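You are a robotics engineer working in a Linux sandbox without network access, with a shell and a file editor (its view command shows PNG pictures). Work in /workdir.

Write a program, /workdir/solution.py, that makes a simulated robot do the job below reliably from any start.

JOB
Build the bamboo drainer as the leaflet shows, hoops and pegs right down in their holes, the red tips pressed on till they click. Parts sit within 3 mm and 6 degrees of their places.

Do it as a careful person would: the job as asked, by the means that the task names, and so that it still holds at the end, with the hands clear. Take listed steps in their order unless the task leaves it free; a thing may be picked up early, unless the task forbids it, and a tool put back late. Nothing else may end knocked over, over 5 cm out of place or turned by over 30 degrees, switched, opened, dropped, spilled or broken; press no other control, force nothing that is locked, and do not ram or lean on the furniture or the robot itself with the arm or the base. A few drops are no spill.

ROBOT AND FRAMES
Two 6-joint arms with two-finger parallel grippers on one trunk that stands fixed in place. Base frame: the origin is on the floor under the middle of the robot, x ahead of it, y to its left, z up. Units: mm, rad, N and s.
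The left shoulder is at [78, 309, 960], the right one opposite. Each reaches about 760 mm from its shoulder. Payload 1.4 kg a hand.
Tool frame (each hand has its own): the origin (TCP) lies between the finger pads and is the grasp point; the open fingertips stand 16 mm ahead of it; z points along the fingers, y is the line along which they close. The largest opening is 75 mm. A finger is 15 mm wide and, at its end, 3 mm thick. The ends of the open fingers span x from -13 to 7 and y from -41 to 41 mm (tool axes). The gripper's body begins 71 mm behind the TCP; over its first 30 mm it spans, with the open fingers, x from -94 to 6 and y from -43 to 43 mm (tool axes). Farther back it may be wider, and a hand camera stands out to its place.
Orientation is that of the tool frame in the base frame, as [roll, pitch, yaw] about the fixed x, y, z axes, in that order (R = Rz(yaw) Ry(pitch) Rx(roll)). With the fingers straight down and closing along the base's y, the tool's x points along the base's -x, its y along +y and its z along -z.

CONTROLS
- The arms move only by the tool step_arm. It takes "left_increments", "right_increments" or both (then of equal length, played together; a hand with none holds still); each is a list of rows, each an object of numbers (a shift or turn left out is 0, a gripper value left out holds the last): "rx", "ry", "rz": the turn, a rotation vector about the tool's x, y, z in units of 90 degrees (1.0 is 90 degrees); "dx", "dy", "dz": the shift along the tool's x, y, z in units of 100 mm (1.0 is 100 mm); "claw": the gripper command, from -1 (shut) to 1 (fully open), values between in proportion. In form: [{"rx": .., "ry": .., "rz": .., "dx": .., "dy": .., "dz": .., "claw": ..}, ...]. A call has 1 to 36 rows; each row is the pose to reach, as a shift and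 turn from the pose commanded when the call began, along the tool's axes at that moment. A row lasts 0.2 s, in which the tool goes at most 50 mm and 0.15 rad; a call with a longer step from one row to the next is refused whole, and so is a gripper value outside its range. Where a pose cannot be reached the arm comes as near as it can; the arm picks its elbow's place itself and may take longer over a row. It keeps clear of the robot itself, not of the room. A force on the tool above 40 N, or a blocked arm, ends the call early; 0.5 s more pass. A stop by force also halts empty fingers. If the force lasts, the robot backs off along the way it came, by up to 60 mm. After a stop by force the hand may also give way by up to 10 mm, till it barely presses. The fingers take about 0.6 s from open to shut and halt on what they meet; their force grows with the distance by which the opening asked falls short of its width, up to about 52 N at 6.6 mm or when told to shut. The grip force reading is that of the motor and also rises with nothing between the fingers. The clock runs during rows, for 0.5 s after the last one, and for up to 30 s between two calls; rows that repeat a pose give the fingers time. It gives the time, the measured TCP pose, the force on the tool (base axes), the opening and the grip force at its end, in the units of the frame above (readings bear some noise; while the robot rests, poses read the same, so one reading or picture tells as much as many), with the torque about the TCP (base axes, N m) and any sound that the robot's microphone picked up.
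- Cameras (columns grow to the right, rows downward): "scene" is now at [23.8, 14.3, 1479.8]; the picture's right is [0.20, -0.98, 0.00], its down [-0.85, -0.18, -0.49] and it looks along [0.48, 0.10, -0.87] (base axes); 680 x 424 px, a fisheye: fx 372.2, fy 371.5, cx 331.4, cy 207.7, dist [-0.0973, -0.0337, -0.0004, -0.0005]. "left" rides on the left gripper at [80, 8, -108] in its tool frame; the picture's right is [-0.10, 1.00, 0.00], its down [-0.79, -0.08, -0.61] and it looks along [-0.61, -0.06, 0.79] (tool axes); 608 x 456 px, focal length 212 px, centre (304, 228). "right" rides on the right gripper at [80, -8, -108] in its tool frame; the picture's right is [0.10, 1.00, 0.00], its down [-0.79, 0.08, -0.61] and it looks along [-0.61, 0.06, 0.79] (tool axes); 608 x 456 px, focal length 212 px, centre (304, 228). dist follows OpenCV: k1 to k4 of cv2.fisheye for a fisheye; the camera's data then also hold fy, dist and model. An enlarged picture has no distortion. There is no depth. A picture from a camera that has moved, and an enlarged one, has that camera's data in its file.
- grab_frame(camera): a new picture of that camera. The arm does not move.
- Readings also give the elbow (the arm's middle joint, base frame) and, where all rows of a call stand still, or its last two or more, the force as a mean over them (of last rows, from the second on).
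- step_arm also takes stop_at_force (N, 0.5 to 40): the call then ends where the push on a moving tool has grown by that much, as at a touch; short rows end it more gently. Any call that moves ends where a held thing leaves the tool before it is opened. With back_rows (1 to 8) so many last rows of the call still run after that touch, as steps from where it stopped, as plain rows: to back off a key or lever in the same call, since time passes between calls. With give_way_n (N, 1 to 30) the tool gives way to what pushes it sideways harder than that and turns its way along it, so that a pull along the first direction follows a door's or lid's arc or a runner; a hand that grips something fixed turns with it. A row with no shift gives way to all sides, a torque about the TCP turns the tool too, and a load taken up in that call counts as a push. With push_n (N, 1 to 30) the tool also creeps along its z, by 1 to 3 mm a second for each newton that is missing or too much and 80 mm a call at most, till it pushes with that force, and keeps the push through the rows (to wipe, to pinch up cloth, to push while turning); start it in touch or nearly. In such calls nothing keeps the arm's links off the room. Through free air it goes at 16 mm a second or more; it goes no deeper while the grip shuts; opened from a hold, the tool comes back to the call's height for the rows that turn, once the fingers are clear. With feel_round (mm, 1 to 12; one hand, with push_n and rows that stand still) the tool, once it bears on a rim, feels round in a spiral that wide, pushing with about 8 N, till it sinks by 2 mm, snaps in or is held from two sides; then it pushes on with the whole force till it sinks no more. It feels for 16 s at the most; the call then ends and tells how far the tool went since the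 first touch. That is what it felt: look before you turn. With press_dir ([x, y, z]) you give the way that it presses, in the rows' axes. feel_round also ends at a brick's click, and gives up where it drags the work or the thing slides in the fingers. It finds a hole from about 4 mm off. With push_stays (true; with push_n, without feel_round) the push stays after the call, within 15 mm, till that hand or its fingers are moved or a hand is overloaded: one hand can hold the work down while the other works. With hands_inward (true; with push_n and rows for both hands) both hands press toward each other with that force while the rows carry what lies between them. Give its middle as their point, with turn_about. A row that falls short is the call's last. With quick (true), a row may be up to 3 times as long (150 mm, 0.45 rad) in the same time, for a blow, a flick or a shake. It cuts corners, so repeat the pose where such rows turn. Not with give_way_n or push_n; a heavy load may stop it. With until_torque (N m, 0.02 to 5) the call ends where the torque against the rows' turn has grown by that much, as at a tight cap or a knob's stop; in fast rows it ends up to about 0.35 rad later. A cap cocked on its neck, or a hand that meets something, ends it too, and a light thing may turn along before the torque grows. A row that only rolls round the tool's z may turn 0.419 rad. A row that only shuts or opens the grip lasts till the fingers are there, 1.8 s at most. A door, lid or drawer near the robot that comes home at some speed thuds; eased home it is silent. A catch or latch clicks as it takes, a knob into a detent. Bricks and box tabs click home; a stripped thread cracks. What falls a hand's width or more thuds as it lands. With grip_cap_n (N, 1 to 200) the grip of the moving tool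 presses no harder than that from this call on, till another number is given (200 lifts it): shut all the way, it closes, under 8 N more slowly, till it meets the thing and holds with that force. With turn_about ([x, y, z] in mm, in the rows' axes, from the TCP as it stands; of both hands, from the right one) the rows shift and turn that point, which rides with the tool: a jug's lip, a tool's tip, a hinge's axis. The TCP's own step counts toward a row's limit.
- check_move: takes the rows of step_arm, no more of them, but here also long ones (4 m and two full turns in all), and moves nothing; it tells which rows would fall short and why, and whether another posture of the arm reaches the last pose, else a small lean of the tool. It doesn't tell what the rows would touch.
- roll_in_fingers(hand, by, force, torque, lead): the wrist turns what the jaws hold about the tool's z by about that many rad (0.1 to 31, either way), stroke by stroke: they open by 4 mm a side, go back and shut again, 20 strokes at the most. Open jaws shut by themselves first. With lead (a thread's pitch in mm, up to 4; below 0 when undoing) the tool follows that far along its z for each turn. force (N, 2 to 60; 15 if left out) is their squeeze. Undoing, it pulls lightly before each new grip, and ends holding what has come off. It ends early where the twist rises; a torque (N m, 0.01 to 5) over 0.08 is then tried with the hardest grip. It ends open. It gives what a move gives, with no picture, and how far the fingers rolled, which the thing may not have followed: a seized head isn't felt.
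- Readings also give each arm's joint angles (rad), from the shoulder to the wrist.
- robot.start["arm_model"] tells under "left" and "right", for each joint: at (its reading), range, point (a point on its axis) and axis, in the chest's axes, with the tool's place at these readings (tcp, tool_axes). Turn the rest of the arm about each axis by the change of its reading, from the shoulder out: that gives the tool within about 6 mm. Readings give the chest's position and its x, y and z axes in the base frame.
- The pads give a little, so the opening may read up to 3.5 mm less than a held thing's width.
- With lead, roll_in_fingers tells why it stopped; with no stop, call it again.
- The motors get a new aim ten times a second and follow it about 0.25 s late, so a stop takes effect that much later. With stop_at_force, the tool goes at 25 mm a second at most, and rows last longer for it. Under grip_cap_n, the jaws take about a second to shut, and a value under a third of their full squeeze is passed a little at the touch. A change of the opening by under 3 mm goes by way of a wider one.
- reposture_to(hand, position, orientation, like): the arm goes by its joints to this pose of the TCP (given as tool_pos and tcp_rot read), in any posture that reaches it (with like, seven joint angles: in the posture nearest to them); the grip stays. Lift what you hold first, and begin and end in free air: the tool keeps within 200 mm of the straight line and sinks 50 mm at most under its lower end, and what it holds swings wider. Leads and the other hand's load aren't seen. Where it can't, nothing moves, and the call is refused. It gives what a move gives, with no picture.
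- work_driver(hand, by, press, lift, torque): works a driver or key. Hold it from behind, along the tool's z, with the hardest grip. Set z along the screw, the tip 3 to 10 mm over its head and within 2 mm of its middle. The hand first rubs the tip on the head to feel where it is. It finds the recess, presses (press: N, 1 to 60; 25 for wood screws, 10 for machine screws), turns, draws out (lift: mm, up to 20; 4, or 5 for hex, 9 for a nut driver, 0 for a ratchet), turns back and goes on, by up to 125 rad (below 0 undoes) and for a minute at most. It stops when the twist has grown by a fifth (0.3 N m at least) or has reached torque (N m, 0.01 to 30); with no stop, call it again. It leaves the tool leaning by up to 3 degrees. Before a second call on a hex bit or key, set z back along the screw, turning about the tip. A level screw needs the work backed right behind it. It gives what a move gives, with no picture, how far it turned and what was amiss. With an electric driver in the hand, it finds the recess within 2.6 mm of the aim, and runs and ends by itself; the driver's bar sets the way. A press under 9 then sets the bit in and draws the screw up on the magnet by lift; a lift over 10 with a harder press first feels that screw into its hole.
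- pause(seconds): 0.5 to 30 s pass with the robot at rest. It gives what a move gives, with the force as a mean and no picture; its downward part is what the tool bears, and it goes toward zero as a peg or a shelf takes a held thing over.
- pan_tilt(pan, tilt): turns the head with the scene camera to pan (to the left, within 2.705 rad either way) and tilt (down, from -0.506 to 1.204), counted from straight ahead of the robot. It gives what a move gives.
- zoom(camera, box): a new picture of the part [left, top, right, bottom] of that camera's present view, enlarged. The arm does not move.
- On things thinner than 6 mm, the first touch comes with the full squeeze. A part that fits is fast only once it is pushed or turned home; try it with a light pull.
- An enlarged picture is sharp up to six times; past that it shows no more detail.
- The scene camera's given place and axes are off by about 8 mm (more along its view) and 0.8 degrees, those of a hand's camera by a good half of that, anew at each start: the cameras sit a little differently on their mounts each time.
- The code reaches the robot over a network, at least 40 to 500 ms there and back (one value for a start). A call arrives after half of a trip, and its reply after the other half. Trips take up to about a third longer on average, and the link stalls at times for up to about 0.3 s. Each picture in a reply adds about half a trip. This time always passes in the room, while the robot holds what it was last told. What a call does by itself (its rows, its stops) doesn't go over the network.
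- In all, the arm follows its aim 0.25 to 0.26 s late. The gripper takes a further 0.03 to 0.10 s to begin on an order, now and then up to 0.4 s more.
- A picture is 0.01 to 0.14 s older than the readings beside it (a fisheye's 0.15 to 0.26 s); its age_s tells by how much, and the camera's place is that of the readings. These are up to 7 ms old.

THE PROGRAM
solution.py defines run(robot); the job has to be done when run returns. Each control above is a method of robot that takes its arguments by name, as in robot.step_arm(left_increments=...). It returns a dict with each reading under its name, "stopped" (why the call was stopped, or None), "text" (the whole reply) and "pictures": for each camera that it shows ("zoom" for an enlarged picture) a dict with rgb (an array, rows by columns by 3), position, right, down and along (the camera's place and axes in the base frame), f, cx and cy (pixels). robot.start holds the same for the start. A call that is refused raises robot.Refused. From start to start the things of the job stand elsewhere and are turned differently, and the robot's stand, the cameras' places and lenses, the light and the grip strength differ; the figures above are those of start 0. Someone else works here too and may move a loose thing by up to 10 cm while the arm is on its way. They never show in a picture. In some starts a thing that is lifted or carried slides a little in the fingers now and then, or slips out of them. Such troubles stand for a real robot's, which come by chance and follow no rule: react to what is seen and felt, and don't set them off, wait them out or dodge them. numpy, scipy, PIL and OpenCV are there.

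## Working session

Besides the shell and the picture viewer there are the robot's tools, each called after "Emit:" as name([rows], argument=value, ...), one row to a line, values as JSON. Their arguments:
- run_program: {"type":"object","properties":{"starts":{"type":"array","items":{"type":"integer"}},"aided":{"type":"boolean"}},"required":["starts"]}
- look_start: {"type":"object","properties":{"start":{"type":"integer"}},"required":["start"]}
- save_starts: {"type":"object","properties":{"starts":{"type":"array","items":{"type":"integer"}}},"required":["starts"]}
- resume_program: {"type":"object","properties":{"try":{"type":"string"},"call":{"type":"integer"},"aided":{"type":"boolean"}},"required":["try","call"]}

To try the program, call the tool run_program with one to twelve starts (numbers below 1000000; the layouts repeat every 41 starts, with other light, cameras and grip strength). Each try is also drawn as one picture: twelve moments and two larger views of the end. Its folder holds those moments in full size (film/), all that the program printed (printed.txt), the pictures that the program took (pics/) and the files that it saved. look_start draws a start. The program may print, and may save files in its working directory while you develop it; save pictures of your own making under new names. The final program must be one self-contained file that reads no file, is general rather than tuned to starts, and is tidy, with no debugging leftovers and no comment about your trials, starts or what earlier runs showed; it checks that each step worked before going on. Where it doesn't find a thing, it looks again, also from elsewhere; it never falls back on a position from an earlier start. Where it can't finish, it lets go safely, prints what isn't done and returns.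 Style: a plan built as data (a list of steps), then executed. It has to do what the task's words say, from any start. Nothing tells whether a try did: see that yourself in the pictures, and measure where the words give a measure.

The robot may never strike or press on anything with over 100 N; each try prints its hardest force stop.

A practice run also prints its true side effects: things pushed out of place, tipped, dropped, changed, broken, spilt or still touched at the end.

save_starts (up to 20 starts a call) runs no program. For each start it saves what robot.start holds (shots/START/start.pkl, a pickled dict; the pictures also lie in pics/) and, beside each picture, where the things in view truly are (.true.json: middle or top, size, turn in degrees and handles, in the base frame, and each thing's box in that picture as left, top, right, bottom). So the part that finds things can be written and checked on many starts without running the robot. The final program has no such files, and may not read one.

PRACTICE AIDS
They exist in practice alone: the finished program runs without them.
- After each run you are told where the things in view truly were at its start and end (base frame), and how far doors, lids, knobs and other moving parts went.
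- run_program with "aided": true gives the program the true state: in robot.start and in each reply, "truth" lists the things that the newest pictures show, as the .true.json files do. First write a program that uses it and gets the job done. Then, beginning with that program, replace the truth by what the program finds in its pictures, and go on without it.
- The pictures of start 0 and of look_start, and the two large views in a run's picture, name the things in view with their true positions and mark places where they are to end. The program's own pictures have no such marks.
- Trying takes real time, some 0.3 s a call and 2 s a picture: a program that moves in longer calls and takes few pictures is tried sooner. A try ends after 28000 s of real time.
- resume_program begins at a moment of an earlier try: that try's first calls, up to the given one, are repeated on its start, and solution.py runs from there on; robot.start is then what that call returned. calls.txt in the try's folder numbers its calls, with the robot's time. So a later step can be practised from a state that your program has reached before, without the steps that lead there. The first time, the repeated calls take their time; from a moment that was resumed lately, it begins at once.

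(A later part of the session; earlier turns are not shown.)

View /workdir/pics/m.png

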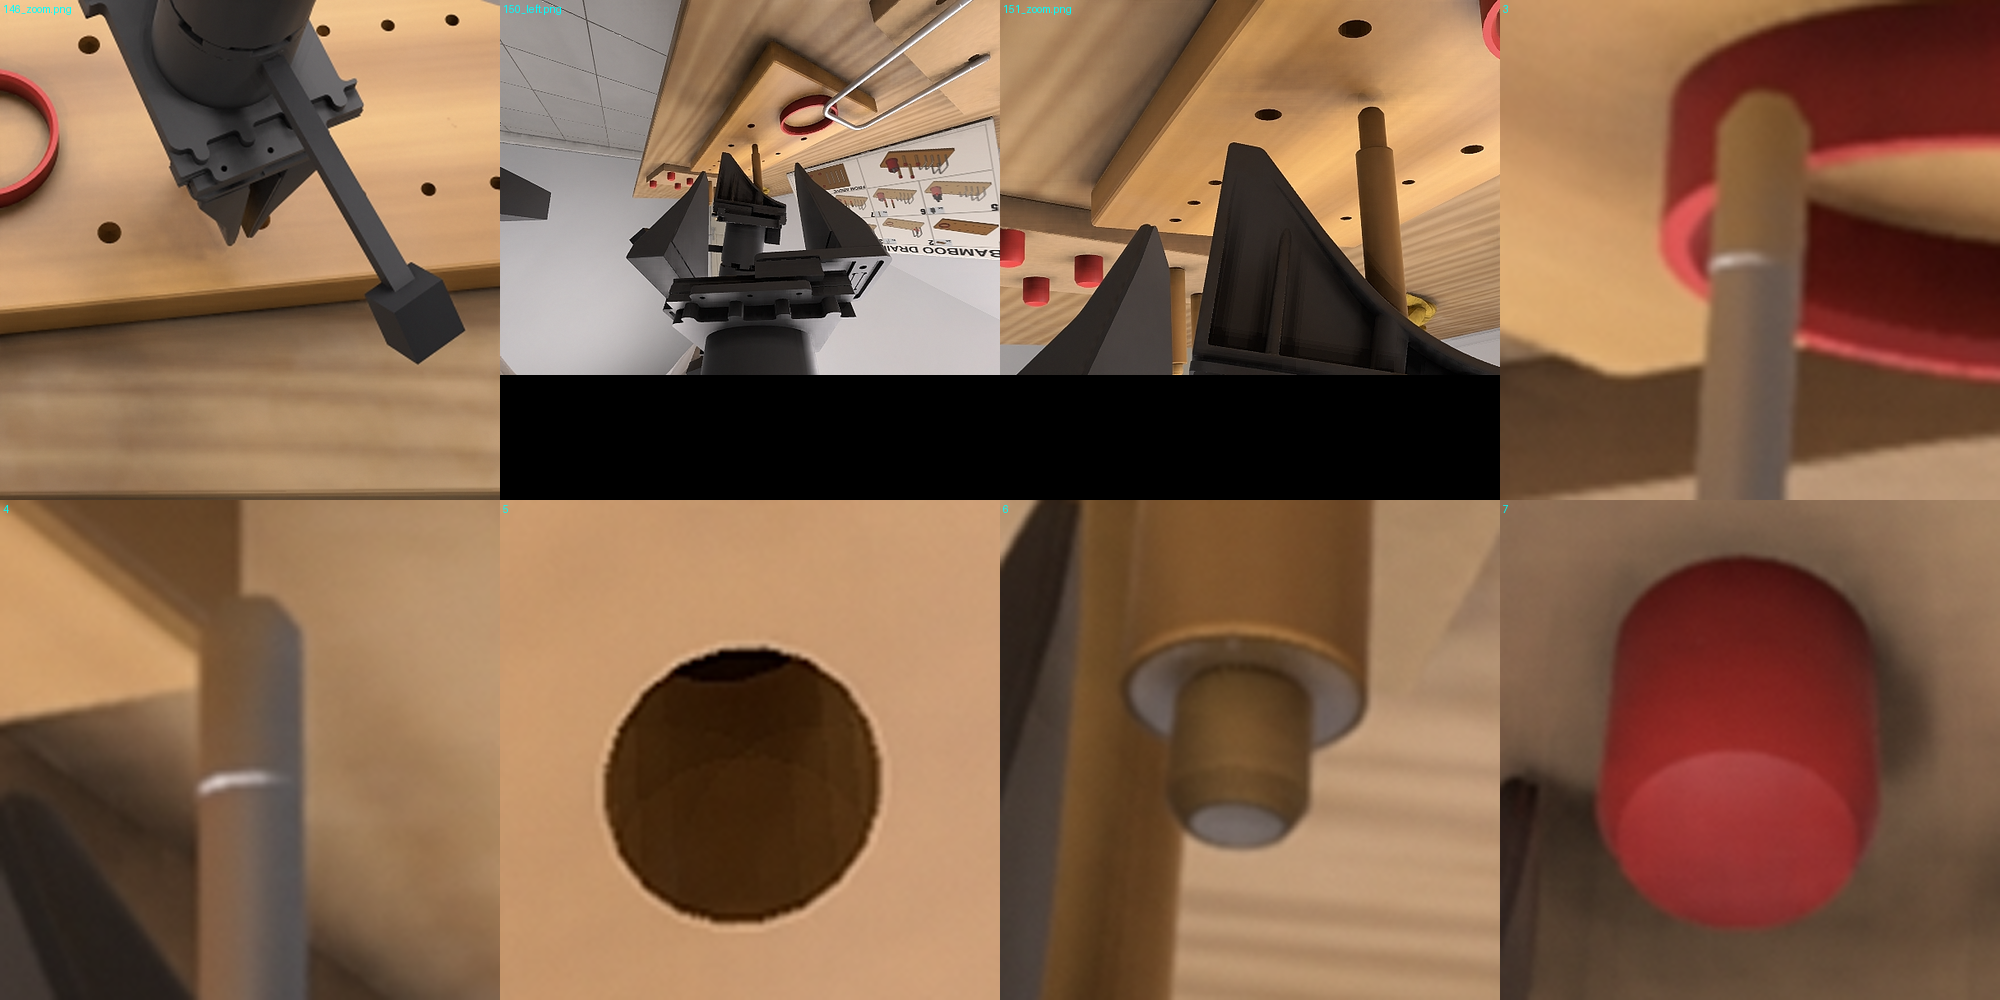

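```bash
cd /workdir && ls dev && cat dev/head.py dev/core.py
```

```text
cal1.py
cal2.py
cal3.py
cal4.py
core.py
dry.py
exp_cal.py
exp_close.py
exp_grip.py
geo1.py
geo2.py
gripgrid.py
head.py
kin0.py
lib.py
logs.py
mini.py
mont.py
obs1.pkl
order.txt
rec.py
solids.py
vision.py
from collections import namedtuple

import cv2
import numpy as np
from scipy.optimize import least_squares
from scipy.spatial import ConvexHull
from scipy.spatial.transform import Rotation

UP = np.array([0.0, 0.0, 1.0])


# ---------------------------------------------------------------- geometry

def unit(v):
    v = np.asarray(v, float)
    return v / np.maximum(np.linalg.norm(v, axis=-1, keepdims=True), 1e-12)


def rot(vector):
    return Rotation.from_rotvec(vector).as_matrix()


def rotvec(R):
    return Rotation.from_matrix(R).as_rotvec()


def rot_about(axis, angle):
    return rot(np.multiply.outer(angle, np.eye(3)['xyz'.index(axis)]))


def frame(R=None, p=(0.0, 0.0, 0.0)):
    R = np.eye(3) if R is None else np.asarray(R)
    p = np.asarray(p, float)
    T = np.zeros(np.broadcast_shapes(R.shape[:-2], p.shape[:-1]) + (4, 4))
    T[..., :3, :3], T[..., :3, 3], T[..., 3, 3] = R, p, 1.0
    return T


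def upright(p, yaw=0.0):
    return frame(rot_about('z', yaw), p)


def inv(T):
    Rt = np.swapaxes(T[..., :3, :3], -1, -2)
    return frame(Rt, -(Rt @ T[..., :3, 3:])[..., 0])


def carry(T, points):
    """Points given in the frame T, in the frame that T is given in."""
    points = np.asarray(points, float)
    shift = T[..., None, :3, 3] if points.ndim > 1 else T[..., :3, 3]
    return points @ np.swapaxes(T[..., :3, :3], -1, -2) + shift


def shifted(T, d):
    return frame(T[..., :3, :3], T[..., :3, 3] + d)


def nudged(T, x):
    """T shifted by x[:3] and turned about its origin by x[3:], in the outer axes."""
    x = np.asarray(x, float)
    return frame(rot(x[..., 3:]) @ T[..., :3, :3], T[..., :3, 3] + x[..., :3])


def gap(A, B):
    """The nudge that takes A to B."""
    return np.r_[B[:3, 3] - A[:3, 3], rotvec(B[:3, :3] @ A[:3, :3].T)]


def yaw_of(T):
    return np.arctan2(T[1, 0], T[0, 0])


def wrap(angle, period=2 * np.pi):
    return (angle + period / 2) % period - period / 2


# ---------------------------------------------------------------- kinematics

SHOULDER_OUT, UPPER_ARM, FOREARM, WRIST_LINK = 20.0, 264.0, (245.0, 60.0), 74.0
WRIST_TO_TCP = np.array([44.0, 0.0, 166.3])
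FINGERS_DOWN = np.diag([-1.0, 1.0, -1.0])


class Chain:
    """One arm's kinematics.  Angles: swing, shoulder, elbow, wrist pitch, wrist yaw, roll,
    all zero with the upper arm upright and the fingers straight down."""

    def __init__(self, model, chest):
        keep = [0, 1, 3, 4, 5, 6]
        side = np.sign(model['axis'][0][2])
        self.root = np.array([*model['point'][0][:2], 0.0]) + chest
        sign = np.array([side, 1, 1, 1, -side, side])
        zero = np.array([0, 0, 1, 1, 1, 0]) * np.pi / 2
        ends = (np.array(model['range'])[keep] - zero[:, None]) * sign[:, None]
        self.low, self.high = ends.min(1), ends.max(1)

    def links(self, q):
        """The frames after each joint, and the tool's."""
        q = np.asarray(q, float)
        offsets = (self.root, (SHOULDER_OUT, 0, 0), (0, 0, UPPER_ARM), (FOREARM[0], 0, FOREARM[1]),
                   (0, 0, -WRIST_LINK), (0, 0, 0))
        signs = (1, 1, 1, 1, 1, -1)
        frames, T = [], np.eye(4)
        for i, axis in enumerate('zyyyxz'):
            T = T @ frame(rot_about(axis, signs[i] * q[..., i]), offsets[i])
            frames.append(T)
        return frames + [T @ frame(FINGERS_DOWN, FINGERS_DOWN @ WRIST_TO_TCP)]

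    def forward(self, q):
        return self.links(q)[-1]

    def inverse(self, T):
        """Joint angles for tool poses; the elbow is NaN where the arm is too short."""
        R = T[..., :3, :3]
        wrist = T[..., :3, 3] - R @ WRIST_TO_TCP - self.root
        swing = np.arctan2(wrist[..., 1], wrist[..., 0])
        M = rot_about('z', -swing) @ R @ FINGERS_DOWN
        pitch = np.arctan2(M[..., 0, 2], M[..., 2, 2])
        yaw = -np.arcsin(np.clip(M[..., 1, 2], -1, 1))
        roll = -np.arctan2(M[..., 1, 0], M[..., 1, 1])
        out = np.hypot(wrist[..., 0], wrist[..., 1]) + WRIST_LINK * np.sin(pitch) - SHOULDER_OUT
        rise = wrist[..., 2] + WRIST_LINK * np.cos(pitch)
        fore = np.hypot(*FOREARM)
        cosine = (out ** 2 + rise ** 2 - UPPER_ARM ** 2 - fore ** 2) / (2 * UPPER_ARM * fore)
        bend = np.where(np.abs(cosine) < 1, np.arccos(np.clip(cosine, -1, 1)), np.nan)
        shoulder = np.arctan2(out, rise) - np.arctan2(fore * np.sin(bend), UPPER_ARM + fore * np.cos(bend))
        elbow = bend - np.arctan2(*FOREARM)
        return np.stack([swing, shoulder, elbow, pitch - shoulder - elbow, yaw, roll], -1)

    def margin(self, q):
        """How far the angles are from the joints' ends (rad); negative when out of reach."""
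        return np.nan_to_num(np.minimum(q - self.low, self.high - q).min(-1), nan=-1.0)


def aimed(p, heading, lean, spin=0.0):
    """A tool pose whose fingers lean from straight down toward heading."""
    return frame(rot_about('z', heading) @ rot_about('y', np.pi - lean) @ rot_about('z', spin), p)
```

```bash
cd /workdir && cat dev/solids.py dev/vision.py dev/lib.py dev/rec.py dev/logs.py dev/mont.py
```

```text
# ---------------------------------------------------------------- solids

def span(low, high, start, pace):
    """The stretch of t over which start + t * pace lies between low and high."""
    pace = np.where(np.abs(pace) < 1e-9, 1e-9, pace)
    a, b = (low - start) / pace, (high - start) / pace
    return np.minimum(a, b), np.maximum(a, b)


def spaced(length, step):
    count = max(1, int(round(length / step)))
    return (np.arange(count) + 0.5) / count


class Rod:
    """A round rod or tube from a to b; rims names the ends ('a', 'b') that show an edge."""

    def __init__(self, a, b, radius, bore=0.0, rims='', radius_b=None):
        a, b = np.asarray(a, float), np.asarray(b, float)
        z = unit(b - a)
        x = unit(np.cross([0.3, 0.9, 0.1], z))
        self.T = frame(np.array([x, np.cross(z, x), z]).T, a)
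        self.length, self.bore, self.rims = np.linalg.norm(b - a), bore, rims
        self.radii = (radius, radius if radius_b is None else radius_b)
        self.middle, self.reach = (a + b) / 2, np.hypot(self.length / 2, max(self.radii))

    def distance(self, p):
        out = np.hypot(p[..., 0], p[..., 1])
        out = np.maximum(out - max(self.radii), self.bore - out if self.bore else -np.inf)
        along = np.abs(p[..., 2] - self.length / 2) - self.length / 2
        return np.hypot(np.maximum(out, 0), np.maximum(along, 0)) + np.minimum(np.maximum(out, along), 0)

    def hides(self, eye, p, skin):
        d = p - eye

        def within(radius):
            a, b = (d[:, :2] ** 2).sum(1) + 1e-12, d[:, :2] @ eye[:2]
            root = np.sqrt(np.maximum(b * b - a * (eye[:2] @ eye[:2] - radius ** 2), 0))
            return (-b - root) / a, (-b + root) / a

        first, last = span(skin, self.length - skin, eye[2], d[:, 2])
        enter, leave = within(min(self.radii) - skin)
        first, last = np.maximum(np.maximum(first, enter), 0), np.minimum(np.minimum(last, leave), 1)
        if not self.bore:
            return first < last
        enter, leave = within(self.bore + skin)
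        return (first < last) & ((first < enter) | (last > leave))

    def edges(self, eye, step):
        """Points and tangents of its outline and rims as seen from the eye."""
        points, tangents = [], []
        t = spaced(self.length, step)
        radius = self.radii[0] + t * (self.radii[1] - self.radii[0])
        slope = (self.radii[1] - self.radii[0]) / self.length
        away = np.hypot(eye[0], eye[1])
        for side in (-1, 1):
            cosine = np.clip((self.radii[0] + slope * eye[2]) / max(away, 1e-6), -1, 1)
            if abs(cosine) < 0.95 and self.length > 0.1:
                angle = np.arctan2(eye[1], eye[0]) + side * np.arccos(cosine)
                out = np.array([np.cos(angle), np.sin(angle), 0.0])
                points.append(radius[:, None] * out + np.outer(t * self.length, UP))
                tangents.append(np.tile(unit(UP + slope * out), (len(t), 1)))
        for end in self.rims:
            for r in [self.radii[end == 'b']] + [self.bore] * (self.bore > 0):
                angle = 2 * np.pi * spaced(max(2 * np.pi * r, 12 * step), step)
                c, s = np.cos(angle), np.sin(angle)
                points.append(np.c_[r * c, r * s, np.full_like(c, self.length * (end == 'b'))])
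                tangents.append(np.c_[-s, c, 0 * c])
        return np.vstack(points + [np.zeros((0, 3))]), np.vstack(tangents + [np.zeros((0, 3))])


class Block:
    """The convex hull of some corners; lines are the pairs of points between which it shows edges."""

    def __init__(self, corners, lines=()):
        corners = np.asarray(corners, float)
        self.T = np.eye(4)
        self.faces = np.unique(ConvexHull(corners).equations.round(6), axis=0)
        self.lines = np.asarray(lines, float)
        self.middle = (corners.min(0) + corners.max(0)) / 2
        self.reach = np.linalg.norm(corners - self.middle, axis=1).max()

    def distance(self, p):
        return (p @ self.faces[:, :3].T + self.faces[:, 3]).max(-1)

    def hides(self, eye, p, skin):
        first, last = span(-1e7, -skin, self.faces[:, :3] @ eye + self.faces[:, 3], (p - eye) @ self.faces[:, :3].T)
        return np.maximum(first.max(1), 0) < np.minimum(last.min(1), 1)

    def edges(self, eye, step):
        points, tangents = [np.zeros((0, 3))], [np.zeros((0, 3))]
        for a, b in self.lines:
            t = spaced(np.linalg.norm(b - a), step)
            points.append(a + np.outer(t, b - a))
            tangents.append(np.tile(unit(b - a), (len(t), 1)))
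        return np.vstack(points), np.vstack(tangents)


def box(xs, ys, zs, shown='top'):
    """A box; shown is 'top' for the edges of its top face, 'all' or None."""
    corners = np.array([[x, y, z] for x in xs for y in ys for z in zs], float)
    lines = [(a, b) for i, a in enumerate(corners) for b in corners[:i] if (a != b).sum() == 1
             and (shown == 'all' or shown == 'top' and a[2] == b[2] == zs[1])]
    return Block(corners, lines)


class Body:
    """Solids that keep together, at a pose."""

    def __init__(self, solids, T):
        self.solids, self.T = solids, T

    def at(self, T):
        return Body(self.solids, T)

    def edges(self, eye, step):
        points, tangents = [], []
        for solid in self.solids:
            T = self.T @ solid.T
            p, t = solid.edges(carry(inv(T), eye), step)
            points.append(carry(T, p))
            tangents.append(t @ T[:3, :3].T)
        return np.vstack(points), np.vstack(tangents)


def hidden(bodies, eye, points, skin=0.15):
    """Which points the bodies hide from the eye."""
    out = np.zeros(len(points), bool)
    rays = unit(points - eye)
    for body in bodies:
        for solid in body.solids:
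            middle = carry(body.T, solid.middle) - eye
            near = np.flatnonzero(~out & (middle @ middle - np.maximum(rays @ middle, 0) ** 2 < solid.reach ** 2))
            if len(near):
                back = inv(body.T @ solid.T)
                out[near] = solid.hides(carry(back, eye), carry(back, points[near]), skin)
    return out


def clearance(bodies, points, radii=0.0, enough=30.0):
    """The least distance from balls at points[..., n, 3] to the bodies, up to enough."""
    flat = points.reshape(-1, 3)
    radii = np.broadcast_to(radii, points.shape[:-1]).ravel()
    best = np.full(len(flat), enough)
    for body in bodies:
        middles = carry(body.T, np.array([solid.middle for solid in body.solids]))
        centre = middles.mean(0)
        reach = max(np.linalg.norm(m - centre) + solid.reach for m, solid in zip(middles, body.solids))
        near = np.flatnonzero(((flat - centre) ** 2).sum(1) < (reach + enough + radii) ** 2)
        for solid in body.solids if len(near) else ():
            distance = solid.distance(carry(inv(body.T @ solid.T), flat[near])) - radii[near]
            best[near] = np.minimum(best[near], distance)
    return best.reshape(points.shape[:-1]).min(-1)


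# ---------------------------------------------------------------- pictures

class View:
    """An enlarged picture and the pose of the camera that took it."""

    def __init__(self, picture, T=None):
        self.rgb = picture['rgb']
        self.f, self.centre = picture['f'], np.array([picture['cx'], picture['cy']])
        self.size = np.array(self.rgb.shape[1::-1])
        self.T = told_pose(picture) if T is None else T
        r, g, b = np.moveaxis(np.log(cv2.GaussianBlur(self.rgb.astype(np.float32), (0, 0), 0.7) + 12.0), -1, 0)
        self.tones = np.dstack([(r + g + b) / 3, r - g, g - b])

    def project(self, points, T=None):
        c = carry(inv(self.T if T is None else T), points)
        return c[..., :2] / np.maximum(c[..., 2:], 1e-3) * self.f + self.centre

    def on_level(self, pixels, z, T=None):
        """Where the pixels' rays meet the level z."""
        T = self.T if T is None else T
        rays = np.c_[(pixels - self.centre) / self.f, np.ones(len(pixels))] @ T[:3, :3].T
        return T[:3, 3] + rays * (z - T[2, 3]) / np.minimum(rays[:, 2:], -1e-6)

    def inside(self, pixels, border=0):
        return ((pixels > border) & (pixels < self.size - border)).all(-1)

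    def outline(self, bodies, others=(), step=None):
        """The bodies' edge points that show in the picture: points, pixels and picture normals."""
        eye = self.T[:3, 3]
        if step is None:
            step = 7.0 * np.linalg.norm(bodies[0].T[:3, 3] - eye) / self.f
        points, tangents = map(np.vstack, zip(*[body.edges(eye, step) for body in bodies]))
        pixels = self.project(points)
        keep = self.inside(pixels, 5) & (np.abs((unit(points - eye) * tangents).sum(1)) < 0.985)
        keep[keep] = ~hidden(list(bodies) + list(others), eye, points[keep])
        points, pixels = points[keep], pixels[keep]
        along = unit(self.project(points + 0.05 * tangents[keep]) - pixels)
        return points, pixels, along[:, ::-1] * [1, -1]

    def crossings(self, pixels, normals, reach):
        """The edges that cross each normal within reach: offsets (px) and weights, n by k."""
        offsets = np.arange(-reach - 3, reach + 4, dtype=np.float32)
        line = pixels[:, None] + offsets[:, None] * normals[:, None] - 0.5
        tones = 0.0
        for aside in (-3.0, -1.5, 0.0, 1.5, 3.0):
            spot = (line + aside * normals[:, None, ::-1] * [1, -1]).astype(np.float32)
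            tones = tones + cv2.remap(self.tones, spot, None, cv2.INTER_LINEAR, borderMode=cv2.BORDER_REPLICATE) / 5
        slope = np.linalg.norm(tones[:, 2:] - tones[:, :-2], axis=2) / 2
        before, here, after = slope[:, :-2], slope[:, 1:-1], slope[:, 2:]
        peak = (here > before) & (here >= after)
        weight = peak * here ** 2 / (here ** 2 + FAINT_EDGE ** 2)
        place = offsets[2:-2] + 0.5 * (after - before) / np.maximum(2 * here - before - after, 1e-9) * peak
        best = np.argsort(-weight, axis=1)[:, :2 + reach // 4]
        return np.take_along_axis(place, best, 1), np.take_along_axis(weight, best, 1)

    def leverage(self, points, normals, pivot):
        """How far each edge point moves along its normal (px) for a nudge about the pivot."""
        c = carry(inv(self.T), points)
        pull = np.c_[normals, -(normals * c[:, :2]).sum(1) / c[:, 2]] * self.f / c[:, 2:] @ self.T[:3, :3].T
        return np.c_[pull, np.cross(points - pivot, pull)]


FAINT_EDGE = 0.015


def told_pose(picture):
    u, _, v = np.linalg.svd(np.array([picture['right'], picture['down'], picture['along']]).T)
    return frame(u @ v, picture['position'])


def doubt(shift, turn, axes=np.eye(3)):
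    """The likely nudges of a pose, as columns: so many mm along and degrees about the axes."""
    B = np.zeros((6, 6))
    B[:3, :3], B[3:, 3:] = axes * np.broadcast_to(shift, 3), axes * np.radians(np.broadcast_to(turn, 3))
    return B


Fit = namedtuple('Fit', 'T support count spread')


def align(sights, T, likely, pivot=None, tries=150):
    """The pose near T at which some bodies' edges lie best on those in the pictures.

    sights: (view, bodies, other bodies that may hide them), with the bodies placed for T.
    likely: the likely nudges about the pivot.  Gives the pose, the share of edge points that
    lie on an edge, their number, and the nudges that are still likely."""
    centre = frame(None, T[:3, 3] if pivot is None else pivot)
    state = np.zeros(likely.shape[1])
    chance = np.random.default_rng(0)
    for scale, count in ((1.0, tries), (0.25, tries // 5), (0.0, 0), (0.0, 0)):
        motion = nudged(centre, likely @ state) @ inv(centre)
        pivot = carry(motion, centre[:3, 3])
        found = []
        for view, bodies, others in sights:
            points, pixels, normals = view.outline([body.at(motion @ body.T) for body in bodies], others)
            if len(points):
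                found.append((view, pixels, normals, view.leverage(points, normals, pivot) @ likely))
        if sum(len(f[1]) for f in found) < 8:
            return Fit(T, 0.0, 0, likely)
        J = np.vstack([f[3] for f in found])
        typical = np.percentile(np.linalg.norm(J, axis=1), 80) * scale
        reach = int(np.clip(3 * typical + 4, 4, 70))
        offsets, weights = map(np.vstack, zip(*[f[0].crossings(f[1], f[2], reach) for f in found]))
        steps = np.vstack([0 * state, chance.normal(size=(count, len(state))) * scale * 1.2])
        rows = np.arange(len(J))
        for width in np.geomspace(max(typical / 3, 1.5), 1.0, 8):
            miss = offsets - (steps @ J.T)[..., None]
            merit = weights * np.exp(-0.5 * (miss / width) ** 2)
            choice = merit.argmax(2)
            merit = merit.max(2)
            firmness = merit / (EDGE_SCATTER * width) ** 2
            H = (firmness[:, None] * J.T) @ J + np.eye(len(state))
            rating = merit.sum(1) - 0.5 * EDGE_SCATTER ** 2 * ((state + steps) ** 2).sum(1)
            steps = np.linalg.solve(H, ((firmness * offsets[rows, choice]) @ J - state)[..., None])[..., 0]
            best = np.argsort(-rating)[:max(1, int(len(steps) * 0.7))]
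            steps = steps[best]
        state = state + steps[0]
    motion = nudged(centre, likely @ state) @ inv(centre)
    return Fit(motion @ T, merit[best[0]].mean(), len(J), likely @ np.linalg.cholesky(np.linalg.inv(H[best[0]])))


EDGE_SCATTER = 1.0


def dark_spots(view):
    """The middles and areas (px) of small dark spots on bright wood."""
    red = view.rgb[:, :, 0].astype(np.float32)
    ground = cv2.morphologyEx(red, cv2.MORPH_CLOSE, np.ones((51, 51), np.uint8))
    count, labels, stats, _ = cv2.connectedComponentsWithStats((red < 0.6 * ground).astype(np.uint8))
    spots = []
    for i, (x, y, w, h, area) in enumerate(stats):
        if area < 8 or max(w, h) > 50 or min(x, y) < 5 or x + w > view.size[0] - 5 or y + h > view.size[1] - 5:
            continue
        patch = np.s_[y - 5:y + h + 5, x - 5:x + w + 5]
        away = cv2.distanceTransform((labels[patch] != i).astype(np.uint8), cv2.DIST_L2, 3)
        around = view.rgb[patch][(away > 2.5) & (away <= 5)].astype(float)
        r, g, b = np.median(around, 0)
        if r > 1.15 * b and g > 0.55 * r and around[:, 0].std() < 0.1 * r:
            share = np.clip((1 - red[patch] / r) * 2 - 0.3, 0, 1) * (away <= 2.5)
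            rows, columns = np.indices(share.shape)
            spots.append([(columns * share).sum() / share.sum() + x - 4.5,
                          (rows * share).sum() / share.sum() + y - 4.5, share.sum()])
    return np.array(spots).reshape(-1, 3)
import os
_d=os.path.dirname(os.path.abspath(__file__))
for _f in open(_d+'/order.txt').read().split():
    exec(compile(open(f'{_d}/{_f}.py').read(),f'{_d}/{_f}.py','exec'),globals())
np.set_printoptions(suppress=True,precision=2,linewidth=170)


# ---------------------------------------------------------------- dev recorder
import pickle as _pk, time as _tm
class Rec:
    def __init__(self, robot):
        self._r = robot; self.start = robot.start; self.Refused = robot.Refused; self.log = []; self.npic = 0; self.notes = []
        self.log.append(('start', {}, self._strip(robot.start, False)))
    def _strip(self, r, count=True):
        o = {k: v for k, v in r.items() if k != 'pictures'}
        o['pictures'] = {}
        for c, p in r.get('pictures', {}).items():
            o['pictures'][c] = {k: v for k, v in p.items() if k != 'rgb'}
            if count:
                o['pictures'][c]['n'] = p['n'] = self.npic; self.npic += 1
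        return o
    def __getattr__(self, name):
        f = getattr(self._r, name)
        def call(**kw):
            try:
                r = f(**kw)
            except self.Refused as e:
                self.log.append((name, kw, {'refused': str(e)})); raise
            self.log.append((name, kw, self._strip(r)))
            return r
        return call
    def note(self, *a):
        self.notes.append((len(self.log) - 1,) + a)
    def save(self):
        _pk.dump({'log': self.log, 'notes': self.notes}, open('log.pkl', 'wb'))
import pickle, glob, json, os, numpy as np, cv2
class Log:
    def __init__(s, d):
        s.d=d; L=pickle.load(open(d+'/log.pkl','rb')); s.log=L['log']; s.notes=L['notes']
        s.files=[f for f in sorted(glob.glob(d+'/pics/*.png'),key=lambda f:int(os.path.basename(f).split('_')[0])) if not os.path.basename(f).startswith('000')]
        s.meta={p['n']:(i,c,p) for i,(n,kw,r) in enumerate(s.log) for c,p in r.get('pictures',{}).items() if 'n' in p}
    def pic(s,n):
        p=dict(s.meta[n][2]); p['rgb']=np.ascontiguousarray(cv2.imread(s.files[n])[:,:,::-1]); return p
import sys
from PIL import Image, ImageDraw
def mont(files,out,cols=3,w=None,label=True):
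    ims=[Image.open(f).convert('RGB') if isinstance(f,str) else Image.fromarray(f) for f in files]
    if w: ims=[i.resize((w,int(i.size[1]*w/i.size[0])),Image.LANCZOS) for i in ims]
    cw=max(i.size[0] for i in ims); 
    rows=[ims[k:k+cols] for k in range(0,len(ims),cols)]
    H=sum(max(i.size[1] for i in r) for r in rows)
    W=Image.new('RGB',(cw*min(cols,len(ims)),H)); y=0; k=0
    d=ImageDraw.Draw(W)
    for r in rows:
        for c,i in enumerate(r):
            W.paste(i,(c*cw,y))
            if label: d.text((c*cw+3,y+3),(files[k].split('/')[-1] if isinstance(files[k],str) else str(k)),fill=(0,255,255))
            k+=1
        y+=max(i.size[1] for i in r)
    W.save(out)
if __name__=='__main__':
    mont(sys.argv[4:],sys.argv[1],int(sys.argv[2]),int(sys.argv[3]) or None)
```

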